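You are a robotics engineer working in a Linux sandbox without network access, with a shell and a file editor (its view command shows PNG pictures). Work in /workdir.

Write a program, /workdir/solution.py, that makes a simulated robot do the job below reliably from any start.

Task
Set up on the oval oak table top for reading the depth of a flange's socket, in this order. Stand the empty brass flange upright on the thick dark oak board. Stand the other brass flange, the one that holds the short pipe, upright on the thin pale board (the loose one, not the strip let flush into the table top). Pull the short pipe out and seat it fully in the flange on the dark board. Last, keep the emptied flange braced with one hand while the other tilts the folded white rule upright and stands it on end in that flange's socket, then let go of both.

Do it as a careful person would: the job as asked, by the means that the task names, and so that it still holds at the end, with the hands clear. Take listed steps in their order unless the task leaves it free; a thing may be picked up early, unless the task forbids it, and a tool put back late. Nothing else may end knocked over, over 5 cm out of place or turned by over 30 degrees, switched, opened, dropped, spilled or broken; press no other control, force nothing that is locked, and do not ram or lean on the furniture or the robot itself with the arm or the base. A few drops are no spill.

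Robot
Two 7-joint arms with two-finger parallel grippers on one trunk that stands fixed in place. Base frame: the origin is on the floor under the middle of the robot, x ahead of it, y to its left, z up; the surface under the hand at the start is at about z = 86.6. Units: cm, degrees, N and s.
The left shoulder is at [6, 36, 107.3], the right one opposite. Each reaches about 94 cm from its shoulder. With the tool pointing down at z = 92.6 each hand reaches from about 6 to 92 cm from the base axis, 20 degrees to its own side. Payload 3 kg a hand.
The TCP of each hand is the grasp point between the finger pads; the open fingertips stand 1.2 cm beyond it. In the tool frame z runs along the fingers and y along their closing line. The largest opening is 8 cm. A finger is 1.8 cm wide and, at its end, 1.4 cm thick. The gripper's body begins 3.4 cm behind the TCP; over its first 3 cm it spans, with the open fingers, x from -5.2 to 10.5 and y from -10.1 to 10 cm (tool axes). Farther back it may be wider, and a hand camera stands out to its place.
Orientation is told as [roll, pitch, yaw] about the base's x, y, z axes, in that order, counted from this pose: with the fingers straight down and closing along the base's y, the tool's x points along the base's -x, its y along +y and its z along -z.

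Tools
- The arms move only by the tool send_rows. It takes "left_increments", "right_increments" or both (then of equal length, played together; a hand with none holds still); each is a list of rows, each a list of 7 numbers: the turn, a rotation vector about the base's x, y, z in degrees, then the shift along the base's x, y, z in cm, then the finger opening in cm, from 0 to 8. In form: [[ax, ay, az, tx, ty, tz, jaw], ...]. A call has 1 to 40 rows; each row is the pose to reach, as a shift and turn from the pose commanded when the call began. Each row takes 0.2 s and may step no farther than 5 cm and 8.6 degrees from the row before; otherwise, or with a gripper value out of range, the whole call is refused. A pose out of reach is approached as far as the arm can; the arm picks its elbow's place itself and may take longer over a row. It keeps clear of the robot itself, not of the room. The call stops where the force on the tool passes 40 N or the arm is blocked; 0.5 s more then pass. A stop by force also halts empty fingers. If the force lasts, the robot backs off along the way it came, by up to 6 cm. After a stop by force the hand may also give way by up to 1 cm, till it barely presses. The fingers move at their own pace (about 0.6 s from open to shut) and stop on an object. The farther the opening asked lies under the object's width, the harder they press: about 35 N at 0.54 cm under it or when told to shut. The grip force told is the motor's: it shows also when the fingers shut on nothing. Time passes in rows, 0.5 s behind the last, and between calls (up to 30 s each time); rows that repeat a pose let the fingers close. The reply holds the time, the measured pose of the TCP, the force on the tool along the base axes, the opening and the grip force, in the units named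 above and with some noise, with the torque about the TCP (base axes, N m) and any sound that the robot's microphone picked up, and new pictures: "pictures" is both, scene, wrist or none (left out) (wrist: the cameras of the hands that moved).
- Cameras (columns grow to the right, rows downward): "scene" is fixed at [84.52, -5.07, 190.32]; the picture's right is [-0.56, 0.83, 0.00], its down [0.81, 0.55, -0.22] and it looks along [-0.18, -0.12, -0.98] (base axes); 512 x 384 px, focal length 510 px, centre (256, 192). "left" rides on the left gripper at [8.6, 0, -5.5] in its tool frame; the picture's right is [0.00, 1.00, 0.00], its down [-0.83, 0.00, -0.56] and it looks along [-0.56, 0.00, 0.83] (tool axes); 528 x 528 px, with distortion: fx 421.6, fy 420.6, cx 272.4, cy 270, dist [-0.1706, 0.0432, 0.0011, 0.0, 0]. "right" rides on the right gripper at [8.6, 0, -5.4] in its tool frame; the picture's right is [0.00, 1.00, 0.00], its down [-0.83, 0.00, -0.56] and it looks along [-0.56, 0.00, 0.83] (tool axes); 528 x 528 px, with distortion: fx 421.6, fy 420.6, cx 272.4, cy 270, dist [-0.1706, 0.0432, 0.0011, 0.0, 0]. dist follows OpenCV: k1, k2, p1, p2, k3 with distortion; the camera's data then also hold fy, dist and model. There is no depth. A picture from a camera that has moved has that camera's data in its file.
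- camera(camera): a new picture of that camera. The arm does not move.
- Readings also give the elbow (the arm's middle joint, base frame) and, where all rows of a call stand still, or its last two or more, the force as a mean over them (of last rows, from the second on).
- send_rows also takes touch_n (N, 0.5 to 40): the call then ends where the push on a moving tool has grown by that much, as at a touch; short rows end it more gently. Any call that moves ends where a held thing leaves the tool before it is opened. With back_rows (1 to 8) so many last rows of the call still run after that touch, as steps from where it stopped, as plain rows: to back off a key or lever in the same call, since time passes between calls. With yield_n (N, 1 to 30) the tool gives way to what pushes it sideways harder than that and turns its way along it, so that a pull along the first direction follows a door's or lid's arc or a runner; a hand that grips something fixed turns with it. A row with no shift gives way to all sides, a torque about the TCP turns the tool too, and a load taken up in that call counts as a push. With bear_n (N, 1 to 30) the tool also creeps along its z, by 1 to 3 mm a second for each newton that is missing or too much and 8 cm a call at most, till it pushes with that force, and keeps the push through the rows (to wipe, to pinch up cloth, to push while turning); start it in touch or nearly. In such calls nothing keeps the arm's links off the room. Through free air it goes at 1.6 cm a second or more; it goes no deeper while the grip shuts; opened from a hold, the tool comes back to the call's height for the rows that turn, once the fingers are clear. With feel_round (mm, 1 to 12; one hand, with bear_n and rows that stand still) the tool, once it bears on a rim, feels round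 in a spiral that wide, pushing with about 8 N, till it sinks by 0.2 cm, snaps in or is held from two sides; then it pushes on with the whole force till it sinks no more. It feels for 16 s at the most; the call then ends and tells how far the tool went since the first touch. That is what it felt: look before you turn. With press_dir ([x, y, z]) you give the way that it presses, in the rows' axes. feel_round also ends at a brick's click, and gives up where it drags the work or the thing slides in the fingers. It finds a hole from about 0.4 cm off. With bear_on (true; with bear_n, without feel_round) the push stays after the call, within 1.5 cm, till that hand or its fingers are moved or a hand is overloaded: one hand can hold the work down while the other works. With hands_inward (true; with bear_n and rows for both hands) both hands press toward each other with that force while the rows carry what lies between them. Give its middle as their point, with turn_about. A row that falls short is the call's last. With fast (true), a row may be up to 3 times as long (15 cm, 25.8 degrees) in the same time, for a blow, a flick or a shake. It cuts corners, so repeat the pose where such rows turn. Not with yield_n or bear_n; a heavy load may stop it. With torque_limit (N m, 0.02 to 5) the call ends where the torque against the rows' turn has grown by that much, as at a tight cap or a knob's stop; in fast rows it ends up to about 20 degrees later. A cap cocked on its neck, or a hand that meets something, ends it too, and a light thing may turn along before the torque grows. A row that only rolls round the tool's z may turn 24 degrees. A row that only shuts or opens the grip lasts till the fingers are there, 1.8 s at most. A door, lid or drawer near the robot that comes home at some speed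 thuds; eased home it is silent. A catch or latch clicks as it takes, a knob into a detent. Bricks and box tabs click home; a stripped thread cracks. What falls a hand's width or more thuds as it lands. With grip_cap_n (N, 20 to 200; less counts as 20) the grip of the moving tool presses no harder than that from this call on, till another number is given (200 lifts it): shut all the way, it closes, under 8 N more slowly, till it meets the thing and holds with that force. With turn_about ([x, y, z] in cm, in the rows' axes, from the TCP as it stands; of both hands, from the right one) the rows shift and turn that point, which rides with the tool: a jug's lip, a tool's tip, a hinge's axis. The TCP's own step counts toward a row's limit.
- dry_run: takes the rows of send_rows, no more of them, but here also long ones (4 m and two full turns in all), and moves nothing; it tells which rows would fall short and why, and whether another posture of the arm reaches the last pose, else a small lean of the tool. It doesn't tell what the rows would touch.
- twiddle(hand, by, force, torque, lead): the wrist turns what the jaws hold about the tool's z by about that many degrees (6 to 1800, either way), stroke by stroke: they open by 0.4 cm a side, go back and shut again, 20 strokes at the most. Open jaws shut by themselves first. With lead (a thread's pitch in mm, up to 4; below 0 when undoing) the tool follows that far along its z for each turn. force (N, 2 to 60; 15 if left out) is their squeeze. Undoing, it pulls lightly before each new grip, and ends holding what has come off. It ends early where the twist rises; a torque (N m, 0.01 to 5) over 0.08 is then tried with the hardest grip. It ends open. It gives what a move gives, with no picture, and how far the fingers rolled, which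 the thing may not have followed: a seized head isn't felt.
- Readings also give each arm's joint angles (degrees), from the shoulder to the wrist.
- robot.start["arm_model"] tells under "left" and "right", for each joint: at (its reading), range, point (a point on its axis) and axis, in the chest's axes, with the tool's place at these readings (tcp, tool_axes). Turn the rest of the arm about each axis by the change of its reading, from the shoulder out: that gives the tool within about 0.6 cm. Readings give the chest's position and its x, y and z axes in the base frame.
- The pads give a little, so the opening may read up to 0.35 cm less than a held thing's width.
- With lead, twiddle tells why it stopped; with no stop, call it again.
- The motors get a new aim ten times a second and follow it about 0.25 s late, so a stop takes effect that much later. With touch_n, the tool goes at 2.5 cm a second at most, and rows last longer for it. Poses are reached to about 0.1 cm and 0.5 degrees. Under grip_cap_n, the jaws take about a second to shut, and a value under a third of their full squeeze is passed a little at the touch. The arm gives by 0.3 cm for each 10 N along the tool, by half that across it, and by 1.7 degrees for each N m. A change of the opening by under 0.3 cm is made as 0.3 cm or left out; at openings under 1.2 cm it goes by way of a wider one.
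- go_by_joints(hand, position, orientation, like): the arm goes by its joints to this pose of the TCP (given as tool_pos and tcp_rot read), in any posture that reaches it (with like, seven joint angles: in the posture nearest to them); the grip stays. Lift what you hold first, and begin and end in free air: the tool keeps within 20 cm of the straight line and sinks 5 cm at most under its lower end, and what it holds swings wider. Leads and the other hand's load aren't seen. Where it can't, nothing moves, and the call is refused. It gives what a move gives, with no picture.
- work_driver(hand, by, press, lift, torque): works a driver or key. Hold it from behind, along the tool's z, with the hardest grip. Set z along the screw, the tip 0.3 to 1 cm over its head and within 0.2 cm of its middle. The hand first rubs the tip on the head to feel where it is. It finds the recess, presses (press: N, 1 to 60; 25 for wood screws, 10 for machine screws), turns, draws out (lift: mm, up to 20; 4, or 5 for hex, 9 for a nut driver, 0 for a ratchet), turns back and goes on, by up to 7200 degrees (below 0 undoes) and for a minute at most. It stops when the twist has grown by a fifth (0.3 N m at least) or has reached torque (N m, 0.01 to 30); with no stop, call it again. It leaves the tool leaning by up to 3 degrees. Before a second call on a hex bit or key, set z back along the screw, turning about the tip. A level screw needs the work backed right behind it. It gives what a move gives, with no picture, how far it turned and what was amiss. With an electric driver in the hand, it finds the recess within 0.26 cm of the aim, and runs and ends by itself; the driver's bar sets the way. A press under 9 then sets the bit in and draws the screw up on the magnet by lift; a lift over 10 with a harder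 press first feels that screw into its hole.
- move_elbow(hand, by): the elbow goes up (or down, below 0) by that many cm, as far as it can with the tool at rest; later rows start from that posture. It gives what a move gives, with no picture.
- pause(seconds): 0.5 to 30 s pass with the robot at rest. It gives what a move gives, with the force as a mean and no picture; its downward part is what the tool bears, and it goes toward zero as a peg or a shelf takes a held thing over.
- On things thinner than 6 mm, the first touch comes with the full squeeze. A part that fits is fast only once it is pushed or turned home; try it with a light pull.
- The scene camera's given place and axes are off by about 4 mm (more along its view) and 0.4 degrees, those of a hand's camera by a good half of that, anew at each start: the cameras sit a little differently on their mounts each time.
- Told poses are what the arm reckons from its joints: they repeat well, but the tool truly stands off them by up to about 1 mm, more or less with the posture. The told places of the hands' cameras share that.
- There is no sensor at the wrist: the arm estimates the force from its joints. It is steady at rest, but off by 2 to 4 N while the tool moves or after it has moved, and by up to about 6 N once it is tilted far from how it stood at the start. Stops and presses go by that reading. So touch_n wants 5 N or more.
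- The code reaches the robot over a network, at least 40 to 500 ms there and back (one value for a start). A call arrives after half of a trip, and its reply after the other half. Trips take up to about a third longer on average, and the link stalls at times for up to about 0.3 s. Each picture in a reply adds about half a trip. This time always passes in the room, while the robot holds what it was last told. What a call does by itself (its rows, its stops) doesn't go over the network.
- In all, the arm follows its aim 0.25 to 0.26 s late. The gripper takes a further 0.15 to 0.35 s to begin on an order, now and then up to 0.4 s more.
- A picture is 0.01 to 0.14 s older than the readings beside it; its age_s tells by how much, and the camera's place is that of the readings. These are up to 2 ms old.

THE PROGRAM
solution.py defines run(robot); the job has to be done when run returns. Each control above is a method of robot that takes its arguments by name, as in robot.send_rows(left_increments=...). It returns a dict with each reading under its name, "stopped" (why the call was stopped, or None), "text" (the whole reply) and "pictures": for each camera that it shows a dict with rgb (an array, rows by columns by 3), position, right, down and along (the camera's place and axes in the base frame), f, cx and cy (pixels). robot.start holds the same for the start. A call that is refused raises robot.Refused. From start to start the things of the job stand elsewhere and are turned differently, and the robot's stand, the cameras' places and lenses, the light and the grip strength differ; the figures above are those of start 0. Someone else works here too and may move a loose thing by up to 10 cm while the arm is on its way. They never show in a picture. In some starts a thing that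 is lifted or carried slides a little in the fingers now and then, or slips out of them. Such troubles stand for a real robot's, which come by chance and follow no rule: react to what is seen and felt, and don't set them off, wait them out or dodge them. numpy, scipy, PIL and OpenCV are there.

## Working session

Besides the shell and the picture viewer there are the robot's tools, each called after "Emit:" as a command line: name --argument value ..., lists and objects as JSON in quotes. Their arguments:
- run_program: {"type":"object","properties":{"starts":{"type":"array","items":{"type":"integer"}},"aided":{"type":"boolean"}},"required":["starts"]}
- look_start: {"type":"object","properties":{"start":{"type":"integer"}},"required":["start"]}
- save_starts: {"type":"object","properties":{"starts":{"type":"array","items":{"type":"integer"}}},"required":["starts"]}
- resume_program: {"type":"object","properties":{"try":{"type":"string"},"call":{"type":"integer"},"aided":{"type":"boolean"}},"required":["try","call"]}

Start 0 reads:
time: 0.0
left_tool_pos: [63.62, 18.41, 123.17]
left_tcp_rot: [0.0, 0.1, 0.2]
left_wrist_force: [0.0, 0.0, 0.0]
left_moment: [0.0, 0.0, 0.0]
left_width: 7.99
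left_grasp_force: 0.2
left_joint angles: [11.8, 8.4, 5.7, 84.2, -0.7, 87.5, 17.7]
left_elbow: [18.3, 32.59, 137.4]
right_tool_pos: [55.74, -35.13, 123.5]
right_tcp_rot: [-0.1, 0.1, -0.1]
right_wrist_force: [0.0, 0.0, 0.0]
right_moment: [0.0, 0.0, 0.0]
right_width: 7.99
right_grasp_force: 0.0
right_joint angles: [2.4, -11.3, -1.2, 107.1, -0.3, 84.2, 1.3]
right_elbow: [7.9, -36.09, 139.9]
chest position: [-0.0, 0.01, 107.3]
chest axes: [[1.0, 0.0, 0.0], [0.0, 1.0, 0.0], [0.0, 0.0, 1.0]]
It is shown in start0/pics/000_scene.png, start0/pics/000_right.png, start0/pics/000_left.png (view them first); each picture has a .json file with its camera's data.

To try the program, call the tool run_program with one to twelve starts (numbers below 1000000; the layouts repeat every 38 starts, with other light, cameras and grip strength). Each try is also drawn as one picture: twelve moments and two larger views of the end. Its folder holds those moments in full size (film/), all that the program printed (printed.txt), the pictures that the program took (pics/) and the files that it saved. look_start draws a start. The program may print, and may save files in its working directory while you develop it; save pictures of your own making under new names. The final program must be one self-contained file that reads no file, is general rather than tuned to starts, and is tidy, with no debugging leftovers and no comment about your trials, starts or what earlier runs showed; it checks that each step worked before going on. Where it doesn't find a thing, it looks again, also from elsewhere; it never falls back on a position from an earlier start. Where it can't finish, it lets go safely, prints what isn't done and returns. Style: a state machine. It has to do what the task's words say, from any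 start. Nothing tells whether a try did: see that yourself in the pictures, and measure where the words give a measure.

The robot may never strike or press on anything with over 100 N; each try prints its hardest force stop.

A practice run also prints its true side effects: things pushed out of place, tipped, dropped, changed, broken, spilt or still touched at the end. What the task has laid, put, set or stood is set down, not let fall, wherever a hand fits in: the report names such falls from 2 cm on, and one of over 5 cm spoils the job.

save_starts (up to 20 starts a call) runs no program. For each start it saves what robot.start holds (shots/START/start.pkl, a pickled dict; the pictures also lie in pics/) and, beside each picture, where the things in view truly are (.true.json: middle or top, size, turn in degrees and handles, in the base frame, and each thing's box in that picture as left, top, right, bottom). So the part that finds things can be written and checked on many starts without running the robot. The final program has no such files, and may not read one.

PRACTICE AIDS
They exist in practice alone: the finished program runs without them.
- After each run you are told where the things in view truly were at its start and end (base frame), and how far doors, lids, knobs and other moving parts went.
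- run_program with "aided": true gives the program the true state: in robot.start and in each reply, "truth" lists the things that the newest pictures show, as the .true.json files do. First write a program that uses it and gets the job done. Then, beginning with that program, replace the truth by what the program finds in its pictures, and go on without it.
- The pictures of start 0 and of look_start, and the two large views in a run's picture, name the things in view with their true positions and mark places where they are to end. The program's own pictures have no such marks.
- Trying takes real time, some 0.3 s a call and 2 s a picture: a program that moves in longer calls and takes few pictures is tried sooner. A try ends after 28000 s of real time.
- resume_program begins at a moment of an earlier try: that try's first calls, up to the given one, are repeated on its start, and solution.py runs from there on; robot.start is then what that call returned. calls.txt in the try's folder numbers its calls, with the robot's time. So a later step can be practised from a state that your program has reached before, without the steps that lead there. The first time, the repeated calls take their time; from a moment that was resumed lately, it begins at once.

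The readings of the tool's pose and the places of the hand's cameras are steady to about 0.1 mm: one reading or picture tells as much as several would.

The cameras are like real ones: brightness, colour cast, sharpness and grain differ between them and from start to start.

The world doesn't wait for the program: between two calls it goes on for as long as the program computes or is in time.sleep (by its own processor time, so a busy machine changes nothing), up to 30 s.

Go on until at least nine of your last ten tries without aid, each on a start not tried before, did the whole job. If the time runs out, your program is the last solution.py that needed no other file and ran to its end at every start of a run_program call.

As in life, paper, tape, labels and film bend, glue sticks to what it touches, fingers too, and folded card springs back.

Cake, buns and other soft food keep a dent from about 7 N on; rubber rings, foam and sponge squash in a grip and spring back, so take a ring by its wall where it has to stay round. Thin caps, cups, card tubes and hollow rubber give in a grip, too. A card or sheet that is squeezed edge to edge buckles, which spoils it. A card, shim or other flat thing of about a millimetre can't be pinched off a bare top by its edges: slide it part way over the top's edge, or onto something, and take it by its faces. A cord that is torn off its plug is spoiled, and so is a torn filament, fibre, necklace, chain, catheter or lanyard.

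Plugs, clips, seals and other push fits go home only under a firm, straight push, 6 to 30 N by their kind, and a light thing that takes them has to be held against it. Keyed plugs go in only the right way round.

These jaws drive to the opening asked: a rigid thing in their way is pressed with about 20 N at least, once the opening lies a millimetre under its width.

```bash
cd /workdir; ls -laR . | head -50; cat start0/pics/*.json; nproc; python3 -V
```

```text
.:
total 16
drwxr-xr-x  4 agent agent 4096 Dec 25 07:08 .
drwxr-xr-x 22 root  root  4096 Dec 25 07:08 ..
drwxr-xr-x  2 agent agent 4096 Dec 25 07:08 pics
drwxr-xr-x  3 agent agent 4096 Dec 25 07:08 start0

./pics:
total 8
drwxr-xr-x 2 agent agent 4096 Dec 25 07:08 .
drwxr-xr-x 4 agent agent 4096 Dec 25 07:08 ..

./start0:
total 12
drwxr-xr-x 3 agent agent 4096 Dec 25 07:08 .
drwxr-xr-x 4 agent agent 4096 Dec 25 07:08 ..
drwxr-xr-x 2 agent agent 4096 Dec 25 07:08 pics

./start0/pics:
total 1160
drwxr-xr-x 2 agent agent   4096 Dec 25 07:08 .
drwxr-xr-x 3 agent agent   4096 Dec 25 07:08 ..
-rw-r--r-- 1 agent agent    267 Jan  1  1970 000_left.json
-rw-r--r-- 1 agent agent 405043 Jan  1  1970 000_left.png
-rw-r--r-- 1 agent agent    270 Jan  1  1970 000_right.json
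-rw-r--r-- 1 agent agent 442865 Jan  1  1970 000_right.png
-rw-r--r-- 1 agent agent    193 Jan  1  1970 000_scene.json
-rw-r--r-- 1 agent agent 312521 Jan  1  1970 000_scene.png
{"position": [55.07, 18.37, 128.62], "right": [-0.0042, 1.0, -0.0006], "down": [0.828, 0.0038, 0.5607], "along": [0.5607, 0.0018, -0.828], "f": 421.6, "cx": 272.4, "cy": 270.0, "fy": 420.6, "dist": [-0.1706, 0.0432, 0.0011, 0.0, 0], "model": "radial", "age_s": 0.073}{"position": [47.17, -35.08, 128.83], "right": [0.0006, 1.0, -0.0007], "down": [0.8276, -0.0001, 0.5613], "along": [0.5614, -0.0009, -0.8276], "f": 421.6, "cx": 272.4, "cy": 270.0, "fy": 420.6, "dist": [-0.1706, 0.0432, 0.0011, 0.0, 0], "model": "radial", "age_s": 0.09}{"position": [84.52, -5.07, 190.32], "right": [-0.5592, 0.829, 0.0], "down": [0.8091, 0.5458, -0.2178], "along": [-0.1806, -0.1218, -0.976], "f": 509.8, "cx": 256.0, "cy": 192.0, "age_s": 0.08}2
Python 3.13.15
```

View /workdir/start0/pics/000_scene.png

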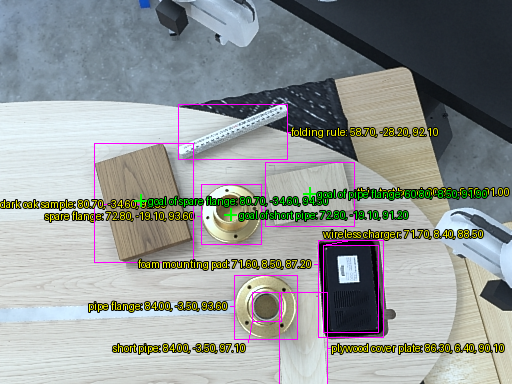

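View /workdir/start0/pics/000_left.png

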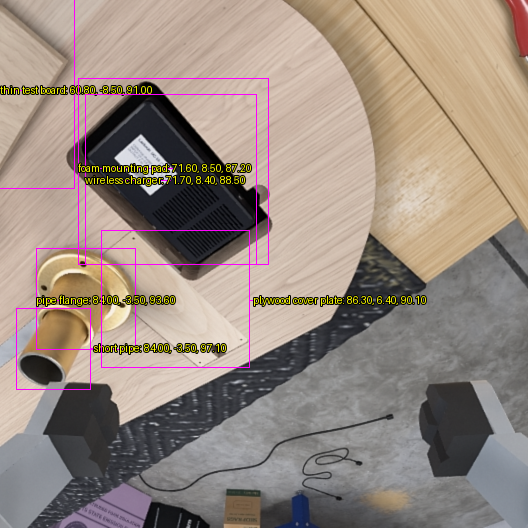

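View /workdir/start0/pics/000_right.png

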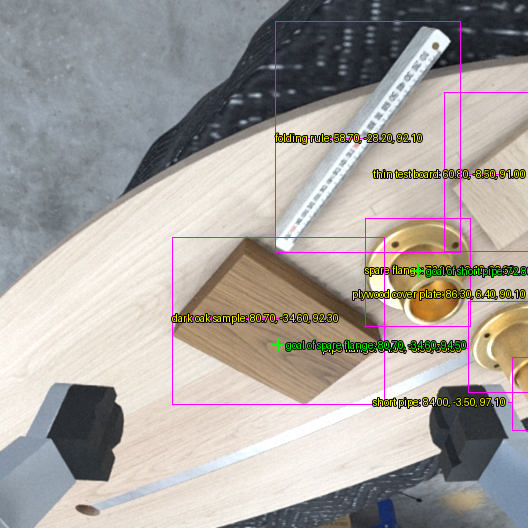

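Emit:
save_starts --starts '[0,1,2,3,4,5,6,7,8,9,10,11,12,13,14,15,16,17,18,19]'

```text
shots/0: start.pkl, pics/000_scene.true.json, pics/000_right.true.json, pics/000_left.true.json
shots/1: start.pkl, pics/000_scene.true.json, pics/000_right.true.json, pics/000_left.true.json
shots/2: start.pkl, pics/000_scene.true.json, pics/000_right.true.json, pics/000_left.true.json
shots/3: start.pkl, pics/000_scene.true.json, pics/000_right.true.json, pics/000_left.true.json
shots/4: start.pkl, pics/000_scene.true.json, pics/000_right.true.json, pics/000_left.true.json
shots/5: start.pkl, pics/000_scene.true.json, pics/000_right.true.json, pics/000_left.true.json
shots/6: start.pkl, pics/000_scene.true.json, pics/000_right.true.json, pics/000_left.true.json
shots/7: start.pkl, pics/000_scene.true.json, pics/000_right.true.json, pics/000_left.true.json
shots/8: start.pkl, pics/000_scene.true.json, pics/000_right.true.json, pics/000_left.true.json
shots/9: start.pkl, pics/000_scene.true.json, pics/000_right.true.json, pics/000_left.true.json
shots/10: start.pkl, pics/000_scene.true.json, pics/000_right.true.json, pics/000_left.true.json
shots/11: start.pkl, pics/000_scene.true.json, pics/000_right.true.json, pics/000_left.true.json
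shots/12: start.pkl, pics/000_scene.true.json, pics/000_right.true.json, pics/000_left.true.json
shots/13: start.pkl, pics/000_scene.true.json, pics/000_right.true.json, pics/000_left.true.json
shots/14: start.pkl, pics/000_scene.true.json, pics/000_right.true.json, pics/000_left.true.json
shots/15: start.pkl, pics/000_scene.true.json, pics/000_right.true.json, pics/000_left.true.json
shots/16: start.pkl, pics/000_scene.true.json, pics/000_right.true.json, pics/000_left.true.json
shots/17: start.pkl, pics/000_scene.true.json, pics/000_right.true.json, pics/000_left.true.json
shots/18: start.pkl, pics/000_scene.true.json, pics/000_right.true.json, pics/000_left.true.json
shots/19: start.pkl, pics/000_scene.true.json, pics/000_right.true.json, pics/000_left.true.json
```

```bash
cd /workdir; ls shots shots/0 shots/0/* pics | head -80; cat shots/0/pics/*scene*.true.json 2>/dev/null || cat shots/0/*.true.json
```

```text
shots/0/start.pkl

pics:

shots:
0
1
10
11
12
13
14
15
16
17
18
19
2
3
4
5
6
7
8
9

shots/0:
pics
start.pkl

shots/0/pics:
000_left.json
000_left.png
000_left.true.json
000_right.json
000_right.png
000_right.true.json
000_scene.json
000_scene.png
000_scene.true.json
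{"time_s": 0.0, "things": [{"name": "spare flange", "centre": [72.8, -19.1, 93.6], "size": [11.9, 11.9, 6.5], "yaw": -135.0, "tilt": 0, "foot_top_z": [90.4, 96.9], "box": [201, 184, 261, 244]}, {"name": "dark oak sample", "centre": [80.7, -34.6, 92.3], "size": [14.0, 20.0, 3.8], "yaw": 142.0, "tilt": 0, "foot_top_z": [90.4, 94.2], "box": [94, 143, 193, 262]}, {"name": "pipe flange", "centre": [84.0, -3.5, 93.6], "size": [11.9, 11.9, 6.5], "yaw": -105.0, "tilt": 0, "foot_top_z": [90.4, 96.9], "box": [234, 275, 297, 339]}, {"name": "thin test board", "centre": [60.8, -8.5, 91.0], "size": [16.0, 10.0, 1.2], "yaw": -45.0, "tilt": 0, "foot_top_z": [90.4, 91.6], "box": [265, 162, 354, 226]}, {"name": "short pipe", "centre": [84.0, -3.5, 97.1], "size": [4.8, 4.7, 11.7], "yaw": -125.0, "tilt": 0, "foot_top_z": [91.3, 103.0], "box": [252, 292, 281, 321]}, {"name": "spare flange socket", "top": [72.8, -19.1, 91.2], "size": [5.1, 5.1], "yaw": -147.0}, {"name": "folding rule", "centre": [58.7, -28.2, 92.1], "size": [23.5, 1.7, 3.4], "yaw": -32.0, "tilt": 0, "foot_top_z": [90.4, 93.8], "box": [178, 104, 287, 159]}, {"name": "flange socket", "top": [84.0, -3.5, 91.3], "size": [5.1, 5.1], "yaw": -135.0}, {"name": "wireless charger", "centre": [71.7, 8.4, 88.5], "size": [16.3, 9.2, 2.2], "yaw": -143.0, "tilt": 0, "foot_top_z": [87.4, 89.7], "box": [323, 245, 378, 332]}, {"name": "foam mounting pad", "centre": [71.6, 8.5, 87.2], "size": [18.6, 11.8, 0.4], "yaw": -143.0, "tilt": 0, "foot_top_z": [87.0, 87.4], "box": [318, 240, 383, 337]}, {"name": "plywood cover plate", "centre": [86.3, 6.4, 90.1], "size": [19.8, 8.4, 0.6], "yaw": -143.0, "tilt": 0, "foot_top_z": [89.8, 90.4], "box": [279, 292, 327, 384]}]}
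```

Emit:
save_starts --starts '[20,21,22,23,24,25,26,27,28,29,30,31,32,33,34,35,36,37,38,39]'

```text
shots/20: start.pkl, pics/000_scene.true.json, pics/000_right.true.json, pics/000_left.true.json
shots/21: start.pkl, pics/000_scene.true.json, pics/000_right.true.json, pics/000_left.true.json
shots/22: start.pkl, pics/000_scene.true.json, pics/000_right.true.json, pics/000_left.true.json
shots/23: start.pkl, pics/000_scene.true.json, pics/000_right.true.json, pics/000_left.true.json
shots/24: start.pkl, pics/000_scene.true.json, pics/000_right.true.json, pics/000_left.true.json
shots/25: start.pkl, pics/000_scene.true.json, pics/000_right.true.json, pics/000_left.true.json
shots/26: start.pkl, pics/000_scene.true.json, pics/000_right.true.json, pics/000_left.true.json
shots/27: start.pkl, pics/000_scene.true.json, pics/000_right.true.json, pics/000_left.true.json
shots/28: start.pkl, pics/000_scene.true.json, pics/000_right.true.json, pics/000_left.true.json
shots/29: start.pkl, pics/000_scene.true.json, pics/000_right.true.json, pics/000_left.true.json
shots/30: start.pkl, pics/000_scene.true.json, pics/000_right.true.json, pics/000_left.true.json
shots/31: start.pkl, pics/000_scene.true.json, pics/000_right.true.json, pics/000_left.true.json
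shots/32: start.pkl, pics/000_scene.true.json, pics/000_right.true.json, pics/000_left.true.json
shots/33: start.pkl, pics/000_scene.true.json, pics/000_right.true.json, pics/000_left.true.json
shots/34: start.pkl, pics/000_scene.true.json, pics/000_right.true.json, pics/000_left.true.json
shots/35: start.pkl, pics/000_scene.true.json, pics/000_right.true.json, pics/000_left.true.json
shots/36: start.pkl, pics/000_scene.true.json, pics/000_right.true.json, pics/000_left.true.json
shots/37: start.pkl, pics/000_scene.true.json, pics/000_right.true.json, pics/000_left.true.json
shots/38: start.pkl, pics/000_scene.true.json, pics/000_right.true.json, pics/000_left.true.json
shots/39: start.pkl, pics/000_scene.true.json, pics/000_right.true.json, pics/000_left.true.json
```

```bash
cd /workdir; cat > montage.py <<'E'
import sys, cv2, numpy as np
def montage(files, out, cols=3, scale=1.0, labels=None):
    ims=[]
    for i,f in enumerate(files):
        im=cv2.imread(f) if isinstance(f,str) else f.copy()
        if scale!=1: im=cv2.resize(im,None,fx=scale,fy=scale,interpolation=cv2.INTER_AREA if scale<1 else cv2.INTER_CUBIC)
        cv2.putText(im,str(labels[i] if labels else (f if isinstance(f,str) else i))[-28:],(4,16),0,0.5,(0,0,255),1)
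        ims.append(im)
    h=max(i.shape[0] for i in ims); w=max(i.shape[1] for i in ims)
    rows=(len(ims)+cols-1)//cols
    M=np.zeros((rows*h,cols*w,3),np.uint8)
    for k,im in enumerate(ims):
        M[k//cols*h:k//cols*h+im.shape[0],k%cols*w:k%cols*w+im.shape[1]]=im
    cv2.imwrite(out,M)
if __name__=='__main__':
    montage(sys.argv[4:],sys.argv[1],int(sys.argv[2]),float(sys.argv[3]))
E
mkdir -p view; python3 montage.py view/m0.png 3 1 $(for i in 0 1 2 3 4 5 6 7 8 9 10 11; do echo shots/$i/pics/000_scene.png; done)
python3 - <<'E'
import pickle
d=pickle.load(open('/workdir/shots/0/start.pkl','rb'))
for k,v in d.items():
    if k=='pictures':
        for c,p in v.items(): print(c,{a:(b if a!='rgb' else b.shape) for a,b in p.items()})
    else: print(k,':',v)
E
```

```text
stopped : None
text : time: 0.0
left_tool_pos: [63.62, 18.41, 123.17]
left_tcp_rot: [0.0, 0.1, 0.2]
left_wrist_force: [0.0, 0.0, 0.0]
left_moment: [0.0, 0.0, 0.0]
left_width: 7.99
left_grasp_force: 0.2
left_joint angles: [11.8, 8.4, 5.7, 84.2, -0.7, 87.5, 17.7]
left_elbow: [18.3, 32.59, 137.4]
right_tool_pos: [55.74, -35.13, 123.5]
right_tcp_rot: [-0.1, 0.1, -0.1]
right_wrist_force: [0.0, 0.0, 0.0]
right_moment: [0.0, 0.0, 0.0]
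right_width: 7.99
right_grasp_force: 0.0
right_joint angles: [2.4, -11.3, -1.2, 107.1, -0.3, 84.2, 1.3]
right_elbow: [7.9, -36.09, 139.9]
chest position: [-0.0, 0.01, 107.3]
chest axes: [[1.0, 0.0, 0.0], [0.0, 1.0, 0.0], [0.0, 0.0, 1.0]]
time : 0.0
left_tool_pos : [63.62, 18.41, 123.17]
left_tcp_rot : [0.0, 0.1, 0.2]
left_wrist_force : [0.0, 0.0, 0.0]
left_moment : [0.0, 0.0, 0.0]
left_width : 7.99
left_grasp_force : 0.2
left_joint angles : [11.8, 8.4, 5.7, 84.2, -0.7, 87.5, 17.7]
left_elbow : [18.3, 32.59, 137.4]
right_tool_pos : [55.74, -35.13, 123.5]
right_tcp_rot : [-0.1, 0.1, -0.1]
right_wrist_force : [0.0, 0.0, 0.0]
right_moment : [0.0, 0.0, 0.0]
right_width : 7.99
right_grasp_force : 0.0
right_joint angles : [2.4, -11.3, -1.2, 107.1, -0.3, 84.2, 1.3]
right_elbow : [7.9, -36.09, 139.9]
chest position : [-0.0, 0.01, 107.3]
chest axes : [[1.0, 0.0, 0.0], [0.0, 1.0, 0.0], [0.0, 0.0, 1.0]]
scene {'position': array([ 84.52,  -5.07, 190.32]), 'right': array([-0.5592,  0.829 ,  0.    ]), 'down': array([ 0.8091,  0.5458, -0.2178]), 'along': array([-0.1806, -0.1218, -0.976 ]), 'f': 509.8, 'cx': 256.0, 'cy': 192.0, 'age_s': 0.08, 'rgb': (384, 512, 3)}
right {'position': array([ 47.17, -35.08, 128.83]), 'right': array([ 6.e-04,  1.e+00, -7.e-04]), 'down': array([ 8.276e-01, -1.000e-04,  5.613e-01]), 'along': array([ 0.5614, -0.0009, -0.8276]), 'f': 421.6, 'cx': 272.4, 'cy': 270.0, 'fy': 420.6, 'dist': array([-0.1706,  0.0432,  0.0011,  0.    ,  0.    ]), 'model': 'radial', 'age_s': 0.09, 'rgb': (528, 528, 3)}
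left {'position': array([ 55.07,  18.37, 128.62]), 'right': array([-4.2e-03,  1.0e+00, -6.0e-04]), 'down': array([0.828 , 0.0038, 0.5607]), 'along': array([ 0.5607,  0.0018, -0.828 ]), 'f': 421.6, 'cx': 272.4, 'cy': 270.0, 'fy': 420.6, 'dist': array([-0.1706,  0.0432,  0.0011,  0.    ,  0.    ]), 'model': 'radial', 'age_s': 0.073, 'rgb': (528, 528, 3)}
arm_model : {'left': {'at': [11.83, 8.36, 5.69, 84.25, -0.75, 87.53, 17.68], 'range': [[-164.0, 164.0], [-99.0, 99.0], [-164.0, 164.0], [6.0, 174.0], [-164.0, 164.0], [-33.0, 179.0], [-209.0, 119.0]], 'point': [[6.0, 36.0, 0.0], [6.0, 36.0, 0.0], [10.5, 35.06, 31.26], [18.28, 32.59, 30.07], [55.25, 21.06, 36.59], [55.25, 21.06, 36.59], [63.63, 18.4, 25.87]], 'axis': [[0.0, 0.0, -1.0], [0.2051, 0.9788, 0.0], [-0.1424, 0.0298, -0.9894], [0.3, 0.9538, -0.0144], [-0.9528, 0.3004, 0.0449], [0.3006, 0.9537, -0.0014], [0.002, 0.0008, 1.0]], 'slides': [False, False, False, False, False, False, False], 'tcp': [63.61, 18.4, 15.87], 'tool_axes': [[-1.0, -0.0033, 0.002], [-0.0033, 1.0, -0.0008], [-0.002, -0.0008, -1.0]]}, 'right': {'at': [2.42, -11.29, -1.24, 107.13, -0.29, 84.22, 1.32], 'range': [[-164.0, 164.0], [-99.0, 99.0], [-164.0, 164.0], [6.0, 174.0], [-164.0, 164.0], [-33.0, 179.0], [-209.0, 119.0]], 'point': [[6.0, -36.0, 0.0], [6.0, -36.0, 0.0], [-0.18, -36.26, 30.99], [7.91, -36.1, 32.6], [46.94, -35.29, 36.9], [46.94, -35.29, 36.9], [55.73, -35.11, 26.2]], 'axis': [[0.0, 0.0, 1.0], [-0.0423, 0.9991, 0.0], [-0.1956, -0.0083, 0.9806], [-0.0211, 0.9998, 0.0042], [0.9946, 0.0215, -0.1017], [-0.0217, 0.9998, -0.0009], [-0.0009, -0.0009, -1.0]], 'slides': [False, False, False, False, False, False, False], 'tcp': [55.72, -35.12, 16.2], 'tool_axes': [[-1.0, 0.0014, 0.0009], [0.0014, 1.0, -0.0009], [-0.0009, -0.0009, -1.0]]}}
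```

View /workdir/view/m0.png

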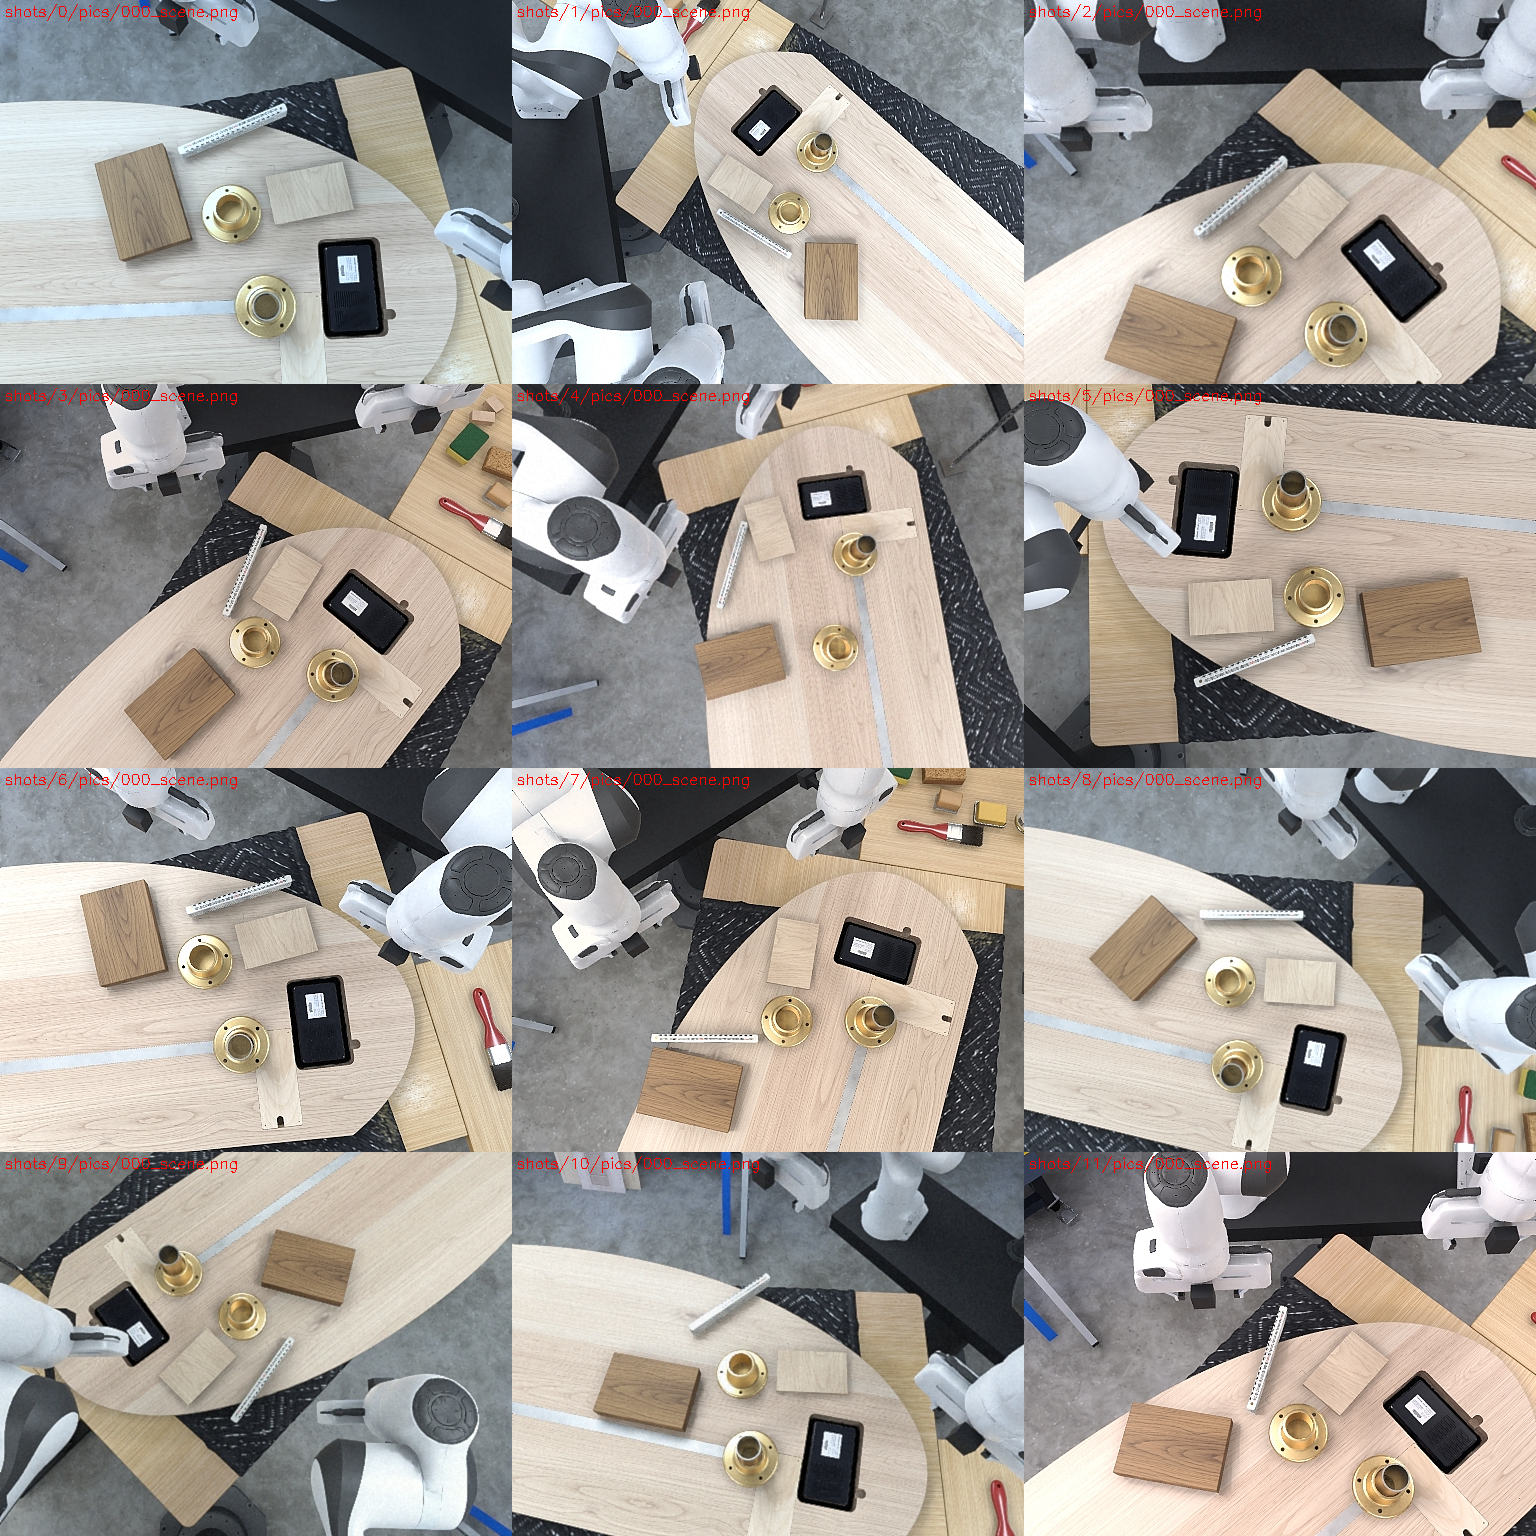

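```bash
cd /workdir; cat > truth.py <<'E'
import json,pickle,glob
def load(s):
    d=pickle.load(open(f'/workdir/shots/{s}/start.pkl','rb'))
    T={}
    for c in ('scene','left','right'):
        for t in json.load(open(f'/workdir/shots/{s}/pics/000_{c}.true.json'))['things']:
            T.setdefault(t['name'],t)
    return d,T
E
python3 - <<'E'
from truth import *
names=set()
for s in range(40):
    d,T=load(s)
    names|=set(T)
    def f(n):
        t=T.get(n)
        if not t: return '   --   '
        return '(%5.1f %5.1f %4.0f)'%(t['centre'][0],t['centre'][1],t['yaw'])
    print(s,'z%.1f'%T['spare flange']['foot_top_z'][0],*[f(n) for n in ['spare flange','dark oak sample','pipe flange','thin test board','folding rule','wireless charger']],d['left_tool_pos'],d['right_tool_pos'])
print(names)
for n in names:
    print(n,set(tuple(load(s)[1][n]['size']) for s in range(40) if n in load(s)[1]))
for s in range(40):
    d,T=load(s); p=d['pictures']
    print(s,p['scene']['position'],p['scene']['f'],p['scene']['along'],p['left']['f'],p['left']['dist'],d['chest position'], d['arm_model']['left']['point'][0])
E
```

```text
0 z90.4 ( 72.8 -19.1 -135) ( 80.7 -34.6  142) ( 84.0  -3.5 -105) ( 60.8  -8.5  -45) ( 58.7 -28.2  -32) ( 71.7   8.4 -143) [63.62, 18.41, 123.17] [55.74, -35.13, 123.5]
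1 z90.4 ( 72.8 -19.1 -135) ( 80.2 -39.2  -12) ( 84.0  -3.5 -105) ( 60.8  -8.5  -45) ( 62.1 -22.8  -43) ( 71.7   8.4 -143) [53.67, 10.0, 121.02] [51.4, -39.57, 122.51]
2 z90.4 ( 72.8 -19.1 -135) ( 84.3 -33.4  -19) ( 84.0  -3.5 -105) ( 60.8  -8.5  -45) ( 57.2 -20.9  131) ( 71.7   8.4 -143) [55.18, 16.36, 122.68] [54.56, -42.28, 116.65]
3 z90.4 ( 76.4 -22.6 -135) ( 85.8 -41.5 -150) ( 87.5  -7.0 -105) ( 64.3 -12.0  -45) ( 59.6 -21.1  145)    --    [46.96, 12.13, 123.53] [46.58, -31.24, 119.43]
4 z90.4 ( 94.2 -24.2 -164) ( 74.5 -38.7  -46) ( 87.5   0.0 -105) ( 64.4  -4.9  -45) ( 60.7 -18.2  -77) ( 75.3  12.0 -143) [56.3, 9.81, 121.78] [54.43, -28.47, 124.27]
5 z90.4 ( 76.4 -15.6 -135) ( 85.6 -33.4   50) ( 87.5   0.0 -105) ( 64.3  -4.9  -45) ( 60.0 -15.1  -28) ( 75.3  12.0 -143) [65.08, 12.48, 116.53] [48.46, -33.28, 119.66]
6 z90.4 ( 72.8 -19.1 -135) ( 76.4 -36.8  -45) ( 84.0  -3.5 -105) ( 60.8  -8.5  -45) ( 57.1 -19.9  138) ( 71.7   8.4 -143) [56.5, 8.87, 119.09] [57.13, -33.84, 117.36]
7 z90.4 ( 76.4 -15.6 -135) ( 76.4 -41.2  133) ( 87.5   0.0 -105) ( 64.3  -4.9  -45) ( 69.2 -32.8   55) ( 75.3  12.0 -143) [54.99, 9.15, 117.76] [49.35, -31.76, 115.72]
8 z90.4 ( 72.8 -19.1 -135) ( 82.4 -37.5  -85) ( 84.0  -3.5 -105) ( 60.8  -8.5  -45) ( 59.1 -27.2  139) ( 71.7   8.4 -143) [47.4, 10.37, 120.64] [42.52, -29.11, 117.79]
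9 z90.4 ( 76.4 -15.6 -135) ( 87.9 -31.7  -16) ( 87.5   0.0 -105) ( 64.3  -4.9  -45) ( 61.0 -20.4  144) ( 75.3  12.0 -143) [64.18, 11.7, 119.68] [53.1, -38.35, 116.69]
10 z90.4 ( 76.4 -22.6 -135) ( 94.8 -33.0 -144) ( 87.5  -7.0 -105) ( 64.3 -12.0  -45) ( 66.9 -37.6  176) ( 75.3   4.9 -143) [64.04, 15.48, 121.41] [54.31, -34.72, 123.92]
11 z90.4 ( 76.4 -22.6 -135) ( 78.3 -46.8  168) ( 87.5  -7.0 -105) ( 64.3 -12.0  -45) ( 60.9 -28.1  161) ( 75.3   4.9 -143) [55.43, 5.78, 125.24] [59.24, -36.83, 119.45]
12 z90.4 ( 72.8 -19.1 -135) ( 82.8 -37.3   19) ( 84.0  -3.5 -105) ( 60.8  -8.5  -45) ( 57.1 -21.8  -35) ( 71.7   8.4 -143) [61.71, 11.72, 122.3] [43.41, -33.91, 120.86]
13 z90.4 ( 91.2 -28.8 -128) ( 78.5 -45.3  112) ( 87.5  -7.0 -105) ( 64.3 -12.0  -45) ( 64.9 -32.8   85) ( 75.3   4.9 -143) [53.39, 6.97, 120.24] [44.55, -32.64, 118.76]
14 z90.4 ( 72.8 -19.1 -135) ( 85.1 -34.1   -8) ( 84.0  -3.5 -105) ( 60.8  -8.5  -45) ( 61.1 -27.4    4) ( 71.7   8.4 -143) [52.09, 13.52, 115.04] [49.08, -37.13, 120.72]
15 z90.4 ( 76.4 -15.6 -135) ( 85.4 -34.6 -138) ( 87.5   0.0 -105) ( 64.3  -4.9  -45) ( 66.3 -19.2  134) ( 75.3  12.0 -143) [54.97, 13.54, 123.97] [44.94, -25.98, 124.02]
16 z90.4 ( 72.8 -19.1 -135) ( 86.8 -34.1  -36) ( 84.0  -3.5 -105) ( 60.8  -8.5  -45) ( 57.0 -22.7  -33) ( 71.7   8.4 -143) [63.13, 10.52, 115.53] [59.81, -35.04, 117.98]
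17 z90.4 ( 72.8 -19.1 -135) ( 90.1 -31.0  -18) ( 84.0  -3.5 -105) ( 60.8  -8.5  -45) ( 57.7 -24.6  -76) ( 71.7   8.4 -143) [65.12, 9.83, 116.25] [49.46, -28.95, 114.88]
18 z90.4 ( 72.8 -19.1 -135) ( 85.0 -30.3  -60) ( 84.0  -3.5 -105) ( 60.8  -8.5  -45) ( 62.1 -28.3 -174) ( 71.7   8.4 -143) [53.32, 16.13, 116.64] [51.33, -39.24, 120.64]
19 z90.4 ( 72.8 -19.1 -135) ( 83.4 -34.7  -35) ( 84.0  -3.5 -105) ( 60.8  -8.5  -45) ( 59.3 -24.7  -47) ( 71.7   8.4 -143) [47.94, 7.42, 125.29] [56.56, -34.29, 117.74]
20 z90.4 ( 72.8 -19.1 -135) ( 89.8 -32.1  -57) ( 84.0  -3.5 -105) ( 60.8  -8.5  -45) ( 58.8 -28.1  -71) ( 71.7   8.4 -143) [66.48, 20.75, 119.39] [48.37, -35.34, 117.66]
21 z90.4 ( 91.2 -26.6  114) ( 76.3 -40.2 -124) ( 87.5   0.0 -105) ( 64.3  -4.9  -45) ( 67.9 -30.6   35) ( 75.3  12.0 -143) [57.3, 14.18, 122.38] [51.04, -28.79, 114.77]
22 z90.4 ( 72.8 -19.1 -135) ( 88.1 -33.4   21) ( 84.0  -3.5 -105) ( 60.8  -8.5  -45) ( 59.0 -22.1  119) ( 71.7   8.4 -143) [58.5, 8.38, 123.56] [51.02, -30.64, 124.33]
23 z90.4 ( 72.8 -19.1 -135) ( 89.7 -29.3  176) ( 84.0  -3.5 -105) ( 60.8  -8.5  -45) ( 61.2 -32.1  157) ( 71.7   8.4 -143) [51.15, 10.4, 115.07] [54.16, -30.16, 125.47]
24 z90.4 ( 87.8 -26.1 -128) ( 73.1 -42.2  129) ( 84.0  -3.5 -105) ( 60.8  -8.5  -45) ( 59.8 -23.3  -27) ( 71.7   8.4 -143) [55.58, 6.42, 125.31] [51.06, -37.39, 118.62]
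25 z90.4 ( 76.4 -15.6 -135) ( 95.5 -26.0  158) ( 87.5   0.0 -105) ( 64.3  -4.9  -45) ( 67.7 -21.8  146) ( 75.3  12.0 -143) [64.59, 24.57, 122.17] [53.51, -35.34, 121.8]
26 z90.4 ( 64.4 -31.7 -123) ( 84.0 -35.3  -43) ( 84.0  -3.5 -105) ( 60.8  -8.5  -45) ( 60.3 -22.1 -135) ( 71.7   8.4 -143) [59.97, 9.15, 119.48] [49.09, -40.3, 114.5]
27 z90.4 ( 76.4 -22.6 -135) ( 86.8 -38.7 -134) ( 87.6  -7.0 -105) ( 64.3 -12.0  -45) ( 62.7 -30.2  175) ( 75.3   4.9 -143) [56.94, 4.74, 120.03] [41.5, -34.62, 124.24]
28 z90.4 ( 77.2 -36.8 -138) ( 93.4 -25.4  -32) ( 87.5   0.0 -105) ( 64.3  -4.9  -45) ( 60.4 -17.9  168)    --    [33.37, 3.74, 117.34] [53.84, -39.74, 123.19]
29 z90.4 ( 81.2 -25.9  -32) ( 72.8 -43.8   23) ( 84.0  -3.5 -105) ( 60.8  -8.5  -45) ( 57.0 -21.8  -41) ( 71.7   8.4 -143) [62.28, 16.13, 121.47] [52.47, -41.3, 115.87]
30 z90.4 ( 76.4 -15.6 -135) ( 92.3 -28.7 -134) ( 87.5   0.0 -105) ( 64.3  -4.9  -45) ( 60.6 -18.1  116) ( 75.3  12.0 -143) [54.61, 10.74, 124.46] [51.6, -37.33, 121.33]
31 z90.4 ( 76.4 -15.5 -135) ( 83.2 -34.3  116) ( 87.5   0.0 -105) ( 64.3  -4.9  -45) ( 61.5 -22.6  124) ( 75.3  12.0 -143) [57.09, 18.04, 124.38] [46.6, -35.2, 114.71]
32 z90.4 ( 76.4 -15.5 -135) ( 93.6 -28.0  174) ( 87.5   0.0 -105) ( 64.3  -4.9  -45) ( 62.4 -23.9  -30) ( 75.3  12.0 -143) [64.64, 17.45, 118.2] [50.8, -25.98, 122.46]
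33 z90.4 ( 72.8 -19.1 -135) ( 75.1 -41.9  -58) ( 84.0  -3.5 -105) ( 60.8  -8.5  -45) ( 74.0  -8.6  -46) ( 71.7   8.4 -143) [50.61, 10.49, 119.6] [49.17, -31.45, 114.54]
34 z90.4 ( 72.8 -19.1 -135) ( 76.0 -40.1  148) ( 84.0  -3.5 -105) ( 60.8  -8.5  -45) ( 57.7 -21.8  -52) ( 71.7   8.4 -143) [47.83, 8.0, 122.58] [51.76, -30.78, 115.24]
35 z90.4 ( 66.3 -29.7 -153) ( 81.1 -38.7  -48) ( 84.0  -3.5 -105) ( 60.8  -8.5  -45) ( 60.3 -22.1 -135)    --    [33.42, 3.54, 117.36] [43.24, -28.35, 122.04]
36 z90.4 ( 79.9 -19.1 -135) ( 84.4 -40.9  167) ( 91.1  -3.5 -105) ( 67.9  -8.5  -45) ( 67.4 -22.1 -135) ( 78.8   8.4 -143) [63.13, 14.76, 117.53] [43.53, -34.99, 121.66]
37 z90.4 ( 82.9 -21.9  132) ( 75.7 -38.0 -133) ( 87.5   0.0 -105) ( 64.3  -4.9  -45) ( 63.8 -18.5 -135) ( 75.3  12.0 -143) [56.3, 8.24, 125.52] [45.6, -23.55, 119.33]
38 z90.4 ( 72.8 -19.1 -135) ( 80.7 -34.6  142) ( 84.0  -3.5 -105) ( 60.8  -8.5  -45) ( 58.7 -28.2  -32)    --    [33.41, 3.65, 116.3] [47.35, -29.71, 120.6]
39 z90.4 ( 72.8 -19.1 -135) ( 80.2 -39.2  -12) ( 84.0  -3.5 -105) ( 60.8  -8.5  -45) ( 62.1 -22.8  -43) ( 71.7   8.4 -143) [63.57, 17.93, 123.58] [52.64, -31.26, 117.89]
{'dark oak sample', 'plywood cover plate', 'paint brush', 'wireless charger', 'flange socket', 'spare flange socket', 'pipe flange', 'thin test board', 'spare flange', 'foam mounting pad', 'folding rule', 'short pipe'}
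dark oak sample {(14.0, 20.0, 3.8)}
plywood cover plate {(19.8, 8.4, 0.6)}
paint brush {(22.0, 5.1, 1.7)}
wireless charger {(16.3, 9.2, 2.2)}
flange socket {(5.1, 5.1)}
spare flange socket {(5.1, 5.1)}
pipe flange {(11.9, 11.9, 6.5)}
thin test board {(16.0, 10.0, 1.2)}
spare flange {(11.9, 11.9, 6.5)}
foam mounting pad {(18.6, 11.8, 0.4)}
folding rule {(23.5, 1.7, 3.4)}
short pipe {(4.8, 4.7, 11.7)}
0 [ 84.52  -5.07 190.32] 509.8 [-0.1806 -0.1218 -0.976 ] 421.6 [-0.1706  0.0432  0.0011  0.      0.    ] [-0.0, 0.01, 107.3] [6.0, 36.0, 0.0]
1 [ 66.23 -23.18 195.18] 372.6 [ 0.0199  0.105  -0.9943] 421.6 [-0.1706  0.0432  0.0011  0.      0.    ] [0.0, -0.0, 107.29] [6.0, 36.0, 0.0]
2 [ 90.93 -13.87 189.17] 512.3 [-0.3431  0.0086 -0.9393] 421.6 [-0.1706  0.0432  0.0011  0.      0.    ] [-0.0, -0.01, 107.31] [6.0, 36.0, 0.0]
3 [ 86.32 -24.07 196.24] 455.8 [-0.2352  0.0549 -0.9704] 421.6 [-0.1706  0.0432  0.0011  0.      0.    ] [-0.01, -0.01, 107.3] [6.0, 36.0, 0.0]
4 [ 76.16 -28.78 191.96] 387.1 [-0.0574  0.1086 -0.9924] 421.6 [-0.1706  0.0432  0.0011  0.      0.    ] [0.0, 0.0, 107.28] [6.0, 36.0, 0.0]
5 [ 64.41 -17.4  190.84] 523.5 [ 0.1002  0.0888 -0.991 ] 421.6 [-0.1706  0.0432  0.0011  0.      0.    ] [-0.02, 0.0, 107.3] [6.0, 36.0, 0.0]
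6 [ 79.6  -2.8 191.5] 472.5 [-0.1295 -0.0748 -0.9888] 421.6 [-0.1706  0.0432  0.0011  0.      0.    ] [0.02, 0.0, 107.29] [6.0, 36.0, 0.0]
7 [ 82.1  -25.64 194.81] 454.2 [-0.1848  0.1307 -0.974 ] 421.6 [-0.1706  0.0432  0.0011  0.      0.    ] [-0.01, 0.01, 107.31] [6.0, 36.0, 0.0]
8 [ 66.29  -8.77 195.13] 453.7 [-0.0554 -0.0641 -0.9964] 421.6 [-0.1706  0.0432  0.0011  0.      0.    ] [-0.0, 0.01, 107.31] [6.0, 36.0, 0.0]
9 [ 53.18 -18.28 189.76] 415.2 [ 0.1687 -0.0029 -0.9857] 421.6 [-0.1706  0.0432  0.0011  0.      0.    ] [-0.01, 0.02, 107.29] [6.0, 36.0, 0.0]
10 [ 95.35   7.01 185.65] 435.6 [-0.2756 -0.299  -0.9136] 421.6 [-0.1706  0.0432  0.0011  0.      0.    ] [0.01, 0.01, 107.29] [6.0, 36.0, 0.0]
11 [ 99.54 -26.94 195.01] 527.5 [-0.3755  0.019  -0.9266] 421.6 [-0.1706  0.0432  0.0011  0.      0.    ] [0.01, -0.02, 107.29] [6.0, 36.0, 0.0]
12 [ 58.8   -6.58 191.97] 381.9 [ 0.1034 -0.0771 -0.9916] 421.6 [-0.1706  0.0432  0.0011  0.      0.    ] [-0.02, 0.01, 107.29] [6.0, 36.0, 0.0]
13 [ 83.06 -25.09 196.54] 482.8 [-0.1927 -0.0049 -0.9812] 421.6 [-0.1706  0.0432  0.0011  0.      0.    ] [0.01, -0.01, 107.3] [6.0, 36.0, 0.0]
14 [ 73.05 -12.56 192.82] 381.3 [-0.0925 -0.1162 -0.9889] 421.6 [-0.1706  0.0432  0.0011  0.      0.    ] [0.02, -0.01, 107.3] [6.0, 36.0, 0.0]
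15 [ 88.95   6.6  188.01] 396.6 [-0.233  -0.2291 -0.9451] 421.6 [-0.1706  0.0432  0.0011  0.      0.    ] [-0.02, 0.01, 107.28] [6.0, 36.0, 0.0]
16 [104.09 -26.16 185.39] 445.0 [-0.4305  0.1237 -0.8941] 421.6 [-0.1706  0.0432  0.0011  0.      0.    ] [0.01, 0.01, 107.31] [6.0, 36.0, 0.0]
17 [ 87.41 -16.82 190.82] 482.0 [-0.259  -0.0556 -0.9643] 421.6 [-0.1706  0.0432  0.0011  0.      0.    ] [-0.01, 0.01, 107.3] [6.0, 36.0, 0.0]
18 [ 81.07 -11.42 189.02] 472.5 [-0.1705 -0.0859 -0.9816] 421.6 [-0.1706  0.0432  0.0011  0.      0.    ] [0.0, 0.01, 107.31] [6.0, 36.0, 0.0]
19 [ 78.84  -9.69 192.17] 486.7 [-0.1214 -0.0913 -0.9884] 421.6 [-0.1706  0.0432  0.0011  0.      0.    ] [0.01, -0.01, 107.3] [6.0, 36.0, 0.0]
20 [ 85.31  11.14 186.87] 440.0 [-0.2094 -0.2973 -0.9315] 421.6 [-0.1706  0.0432  0.0011  0.      0.    ] [0.01, -0.01, 107.29] [6.0, 36.0, 0.0]
21 [ 67.38  -4.75 231.29] 527.5 [ 0.0263 -0.1179 -0.9927] 421.6 [-0.1706  0.0432  0.0011  0.      0.    ] [0.01, -0.02, 107.28] [6.0, 36.0, 0.0]
22 [ 84.83  -6.36 191.5 ] 462.9 [-0.1888 -0.1343 -0.9728] 421.6 [-0.1706  0.0432  0.0011  0.      0.    ] [-0.0, 0.0, 107.3] [6.0, 36.0, 0.0]
23 [ 79.99 -12.95 191.33] 509.5 [-0.136  -0.0708 -0.9882] 421.6 [-0.1706  0.0432  0.0011  0.      0.    ] [0.02, -0.0, 107.3] [6.0, 36.0, 0.0]
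24 [ 91.67 -31.27 191.39] 441.1 [-0.3072  0.1547 -0.939 ] 421.6 [-0.1706  0.0432  0.0011  0.      0.    ] [-0.02, -0.0, 107.3] [6.0, 36.0, 0.0]
25 [ 94.45  -2.99 192.65] 459.9 [-0.2603 -0.1544 -0.9531] 421.6 [-0.1706  0.0432  0.0011  0.      0.    ] [0.0, 0.0, 107.3] [6.0, 36.0, 0.0]
26 [ 93.16  -1.22 184.88] 414.2 [-0.3175 -0.2035 -0.9262] 421.6 [-0.1706  0.0432  0.0011  0.      0.    ] [0.01, -0.0, 107.3] [6.0, 36.0, 0.0]
27 [ 93.83 -13.81 187.08] 494.8 [-0.2594 -0.1107 -0.9594] 421.6 [-0.1706  0.0432  0.0011  0.      0.    ] [-0.0, 0.01, 107.28] [6.0, 36.0, 0.0]
28 [ 51.24  11.68 187.88] 431.7 [ 0.2178 -0.3049 -0.9272] 421.6 [-0.1706  0.0432  0.0011  0.      0.    ] [0.01, 0.0, 107.3] [6.0, 36.0, 0.0]
29 [ 66.25   4.85 195.22] 456.9 [-0.0675 -0.2176 -0.9737] 421.6 [-0.1706  0.0432  0.0011  0.      0.    ] [0.01, -0.0, 107.29] [6.0, 36.0, 0.0]
30 [ 67.02  -6.65 189.44] 326.6 [ 0.0789 -0.0082 -0.9968] 421.6 [-0.1706  0.0432  0.0011  0.      0.    ] [-0.0, -0.01, 107.29] [6.0, 36.0, 0.0]
31 [ 87.08   9.24 187.56] 412.8 [-0.2221 -0.2405 -0.9449] 421.6 [-0.1706  0.0432  0.0011  0.      0.    ] [0.01, 0.01, 107.3] [6.0, 36.0, 0.0]
32 [100.65  -2.92 187.98] 510.1 [-0.3562 -0.1115 -0.9277] 421.6 [-0.1706  0.0432  0.0011  0.      0.    ] [0.01, 0.01, 107.28] [6.0, 36.0, 0.0]
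33 [ 91.89  -3.6  228.63] 527.5 [-0.1876 -0.1242 -0.9744] 421.6 [-0.1706  0.0432  0.0011  0.      0.    ] [0.01, -0.01, 107.31] [6.0, 36.0, 0.0]
34 [ 75.91  18.86 188.81] 468.4 [-0.168  -0.3342 -0.9274] 421.6 [-0.1706  0.0432  0.0011  0.      0.    ] [0.01, 0.0, 107.3] [6.0, 36.0, 0.0]
35 [ 81.38   8.22 192.12] 453.0 [-0.1831 -0.2456 -0.9519] 421.6 [-0.1706  0.0432  0.0011  0.      0.    ] [-0.02, 0.0, 107.31] [6.0, 36.0, 0.0]
36 [ 93.7   -4.45 191.01] 385.5 [-0.2571 -0.1843 -0.9487] 421.6 [-0.1706  0.0432  0.0011  0.      0.    ] [0.0, -0.01, 107.3] [6.0, 36.0, 0.0]
37 [ 96.34   8.18 187.67] 431.6 [-0.2718 -0.2613 -0.9262] 421.6 [-0.1706  0.0432  0.0011  0.      0.    ] [0.02, -0.01, 107.31] [6.0, 36.0, 0.0]
38 [ 85.88  -4.39 191.98] 459.5 [-0.2166 -0.1484 -0.9649] 421.6 [-0.1706  0.0432  0.0011  0.      0.    ] [0.0, -0.0, 107.32] [6.0, 36.0, 0.0]
39 [ 87.62 -34.68 193.6 ] 397.7 [-0.1963  0.1883 -0.9623] 421.6 [-0.1706  0.0432  0.0011  0.      0.    ] [0.0, 0.0, 107.29] [6.0, 36.0, 0.0]
```

```bash
cd /workdir; python3 montage.py view/m1.png 3 1 $(for i in 12 13 14 15 16 17 18 19 20 21 22 23; do echo shots/$i/pics/000_scene.png; done);  python3 montage.py view/m2.png 3 1 $(for i in 0 1 2 3 4 5; do echo shots/$i/pics/000_right.png; done)
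```

```text
(no output)
```

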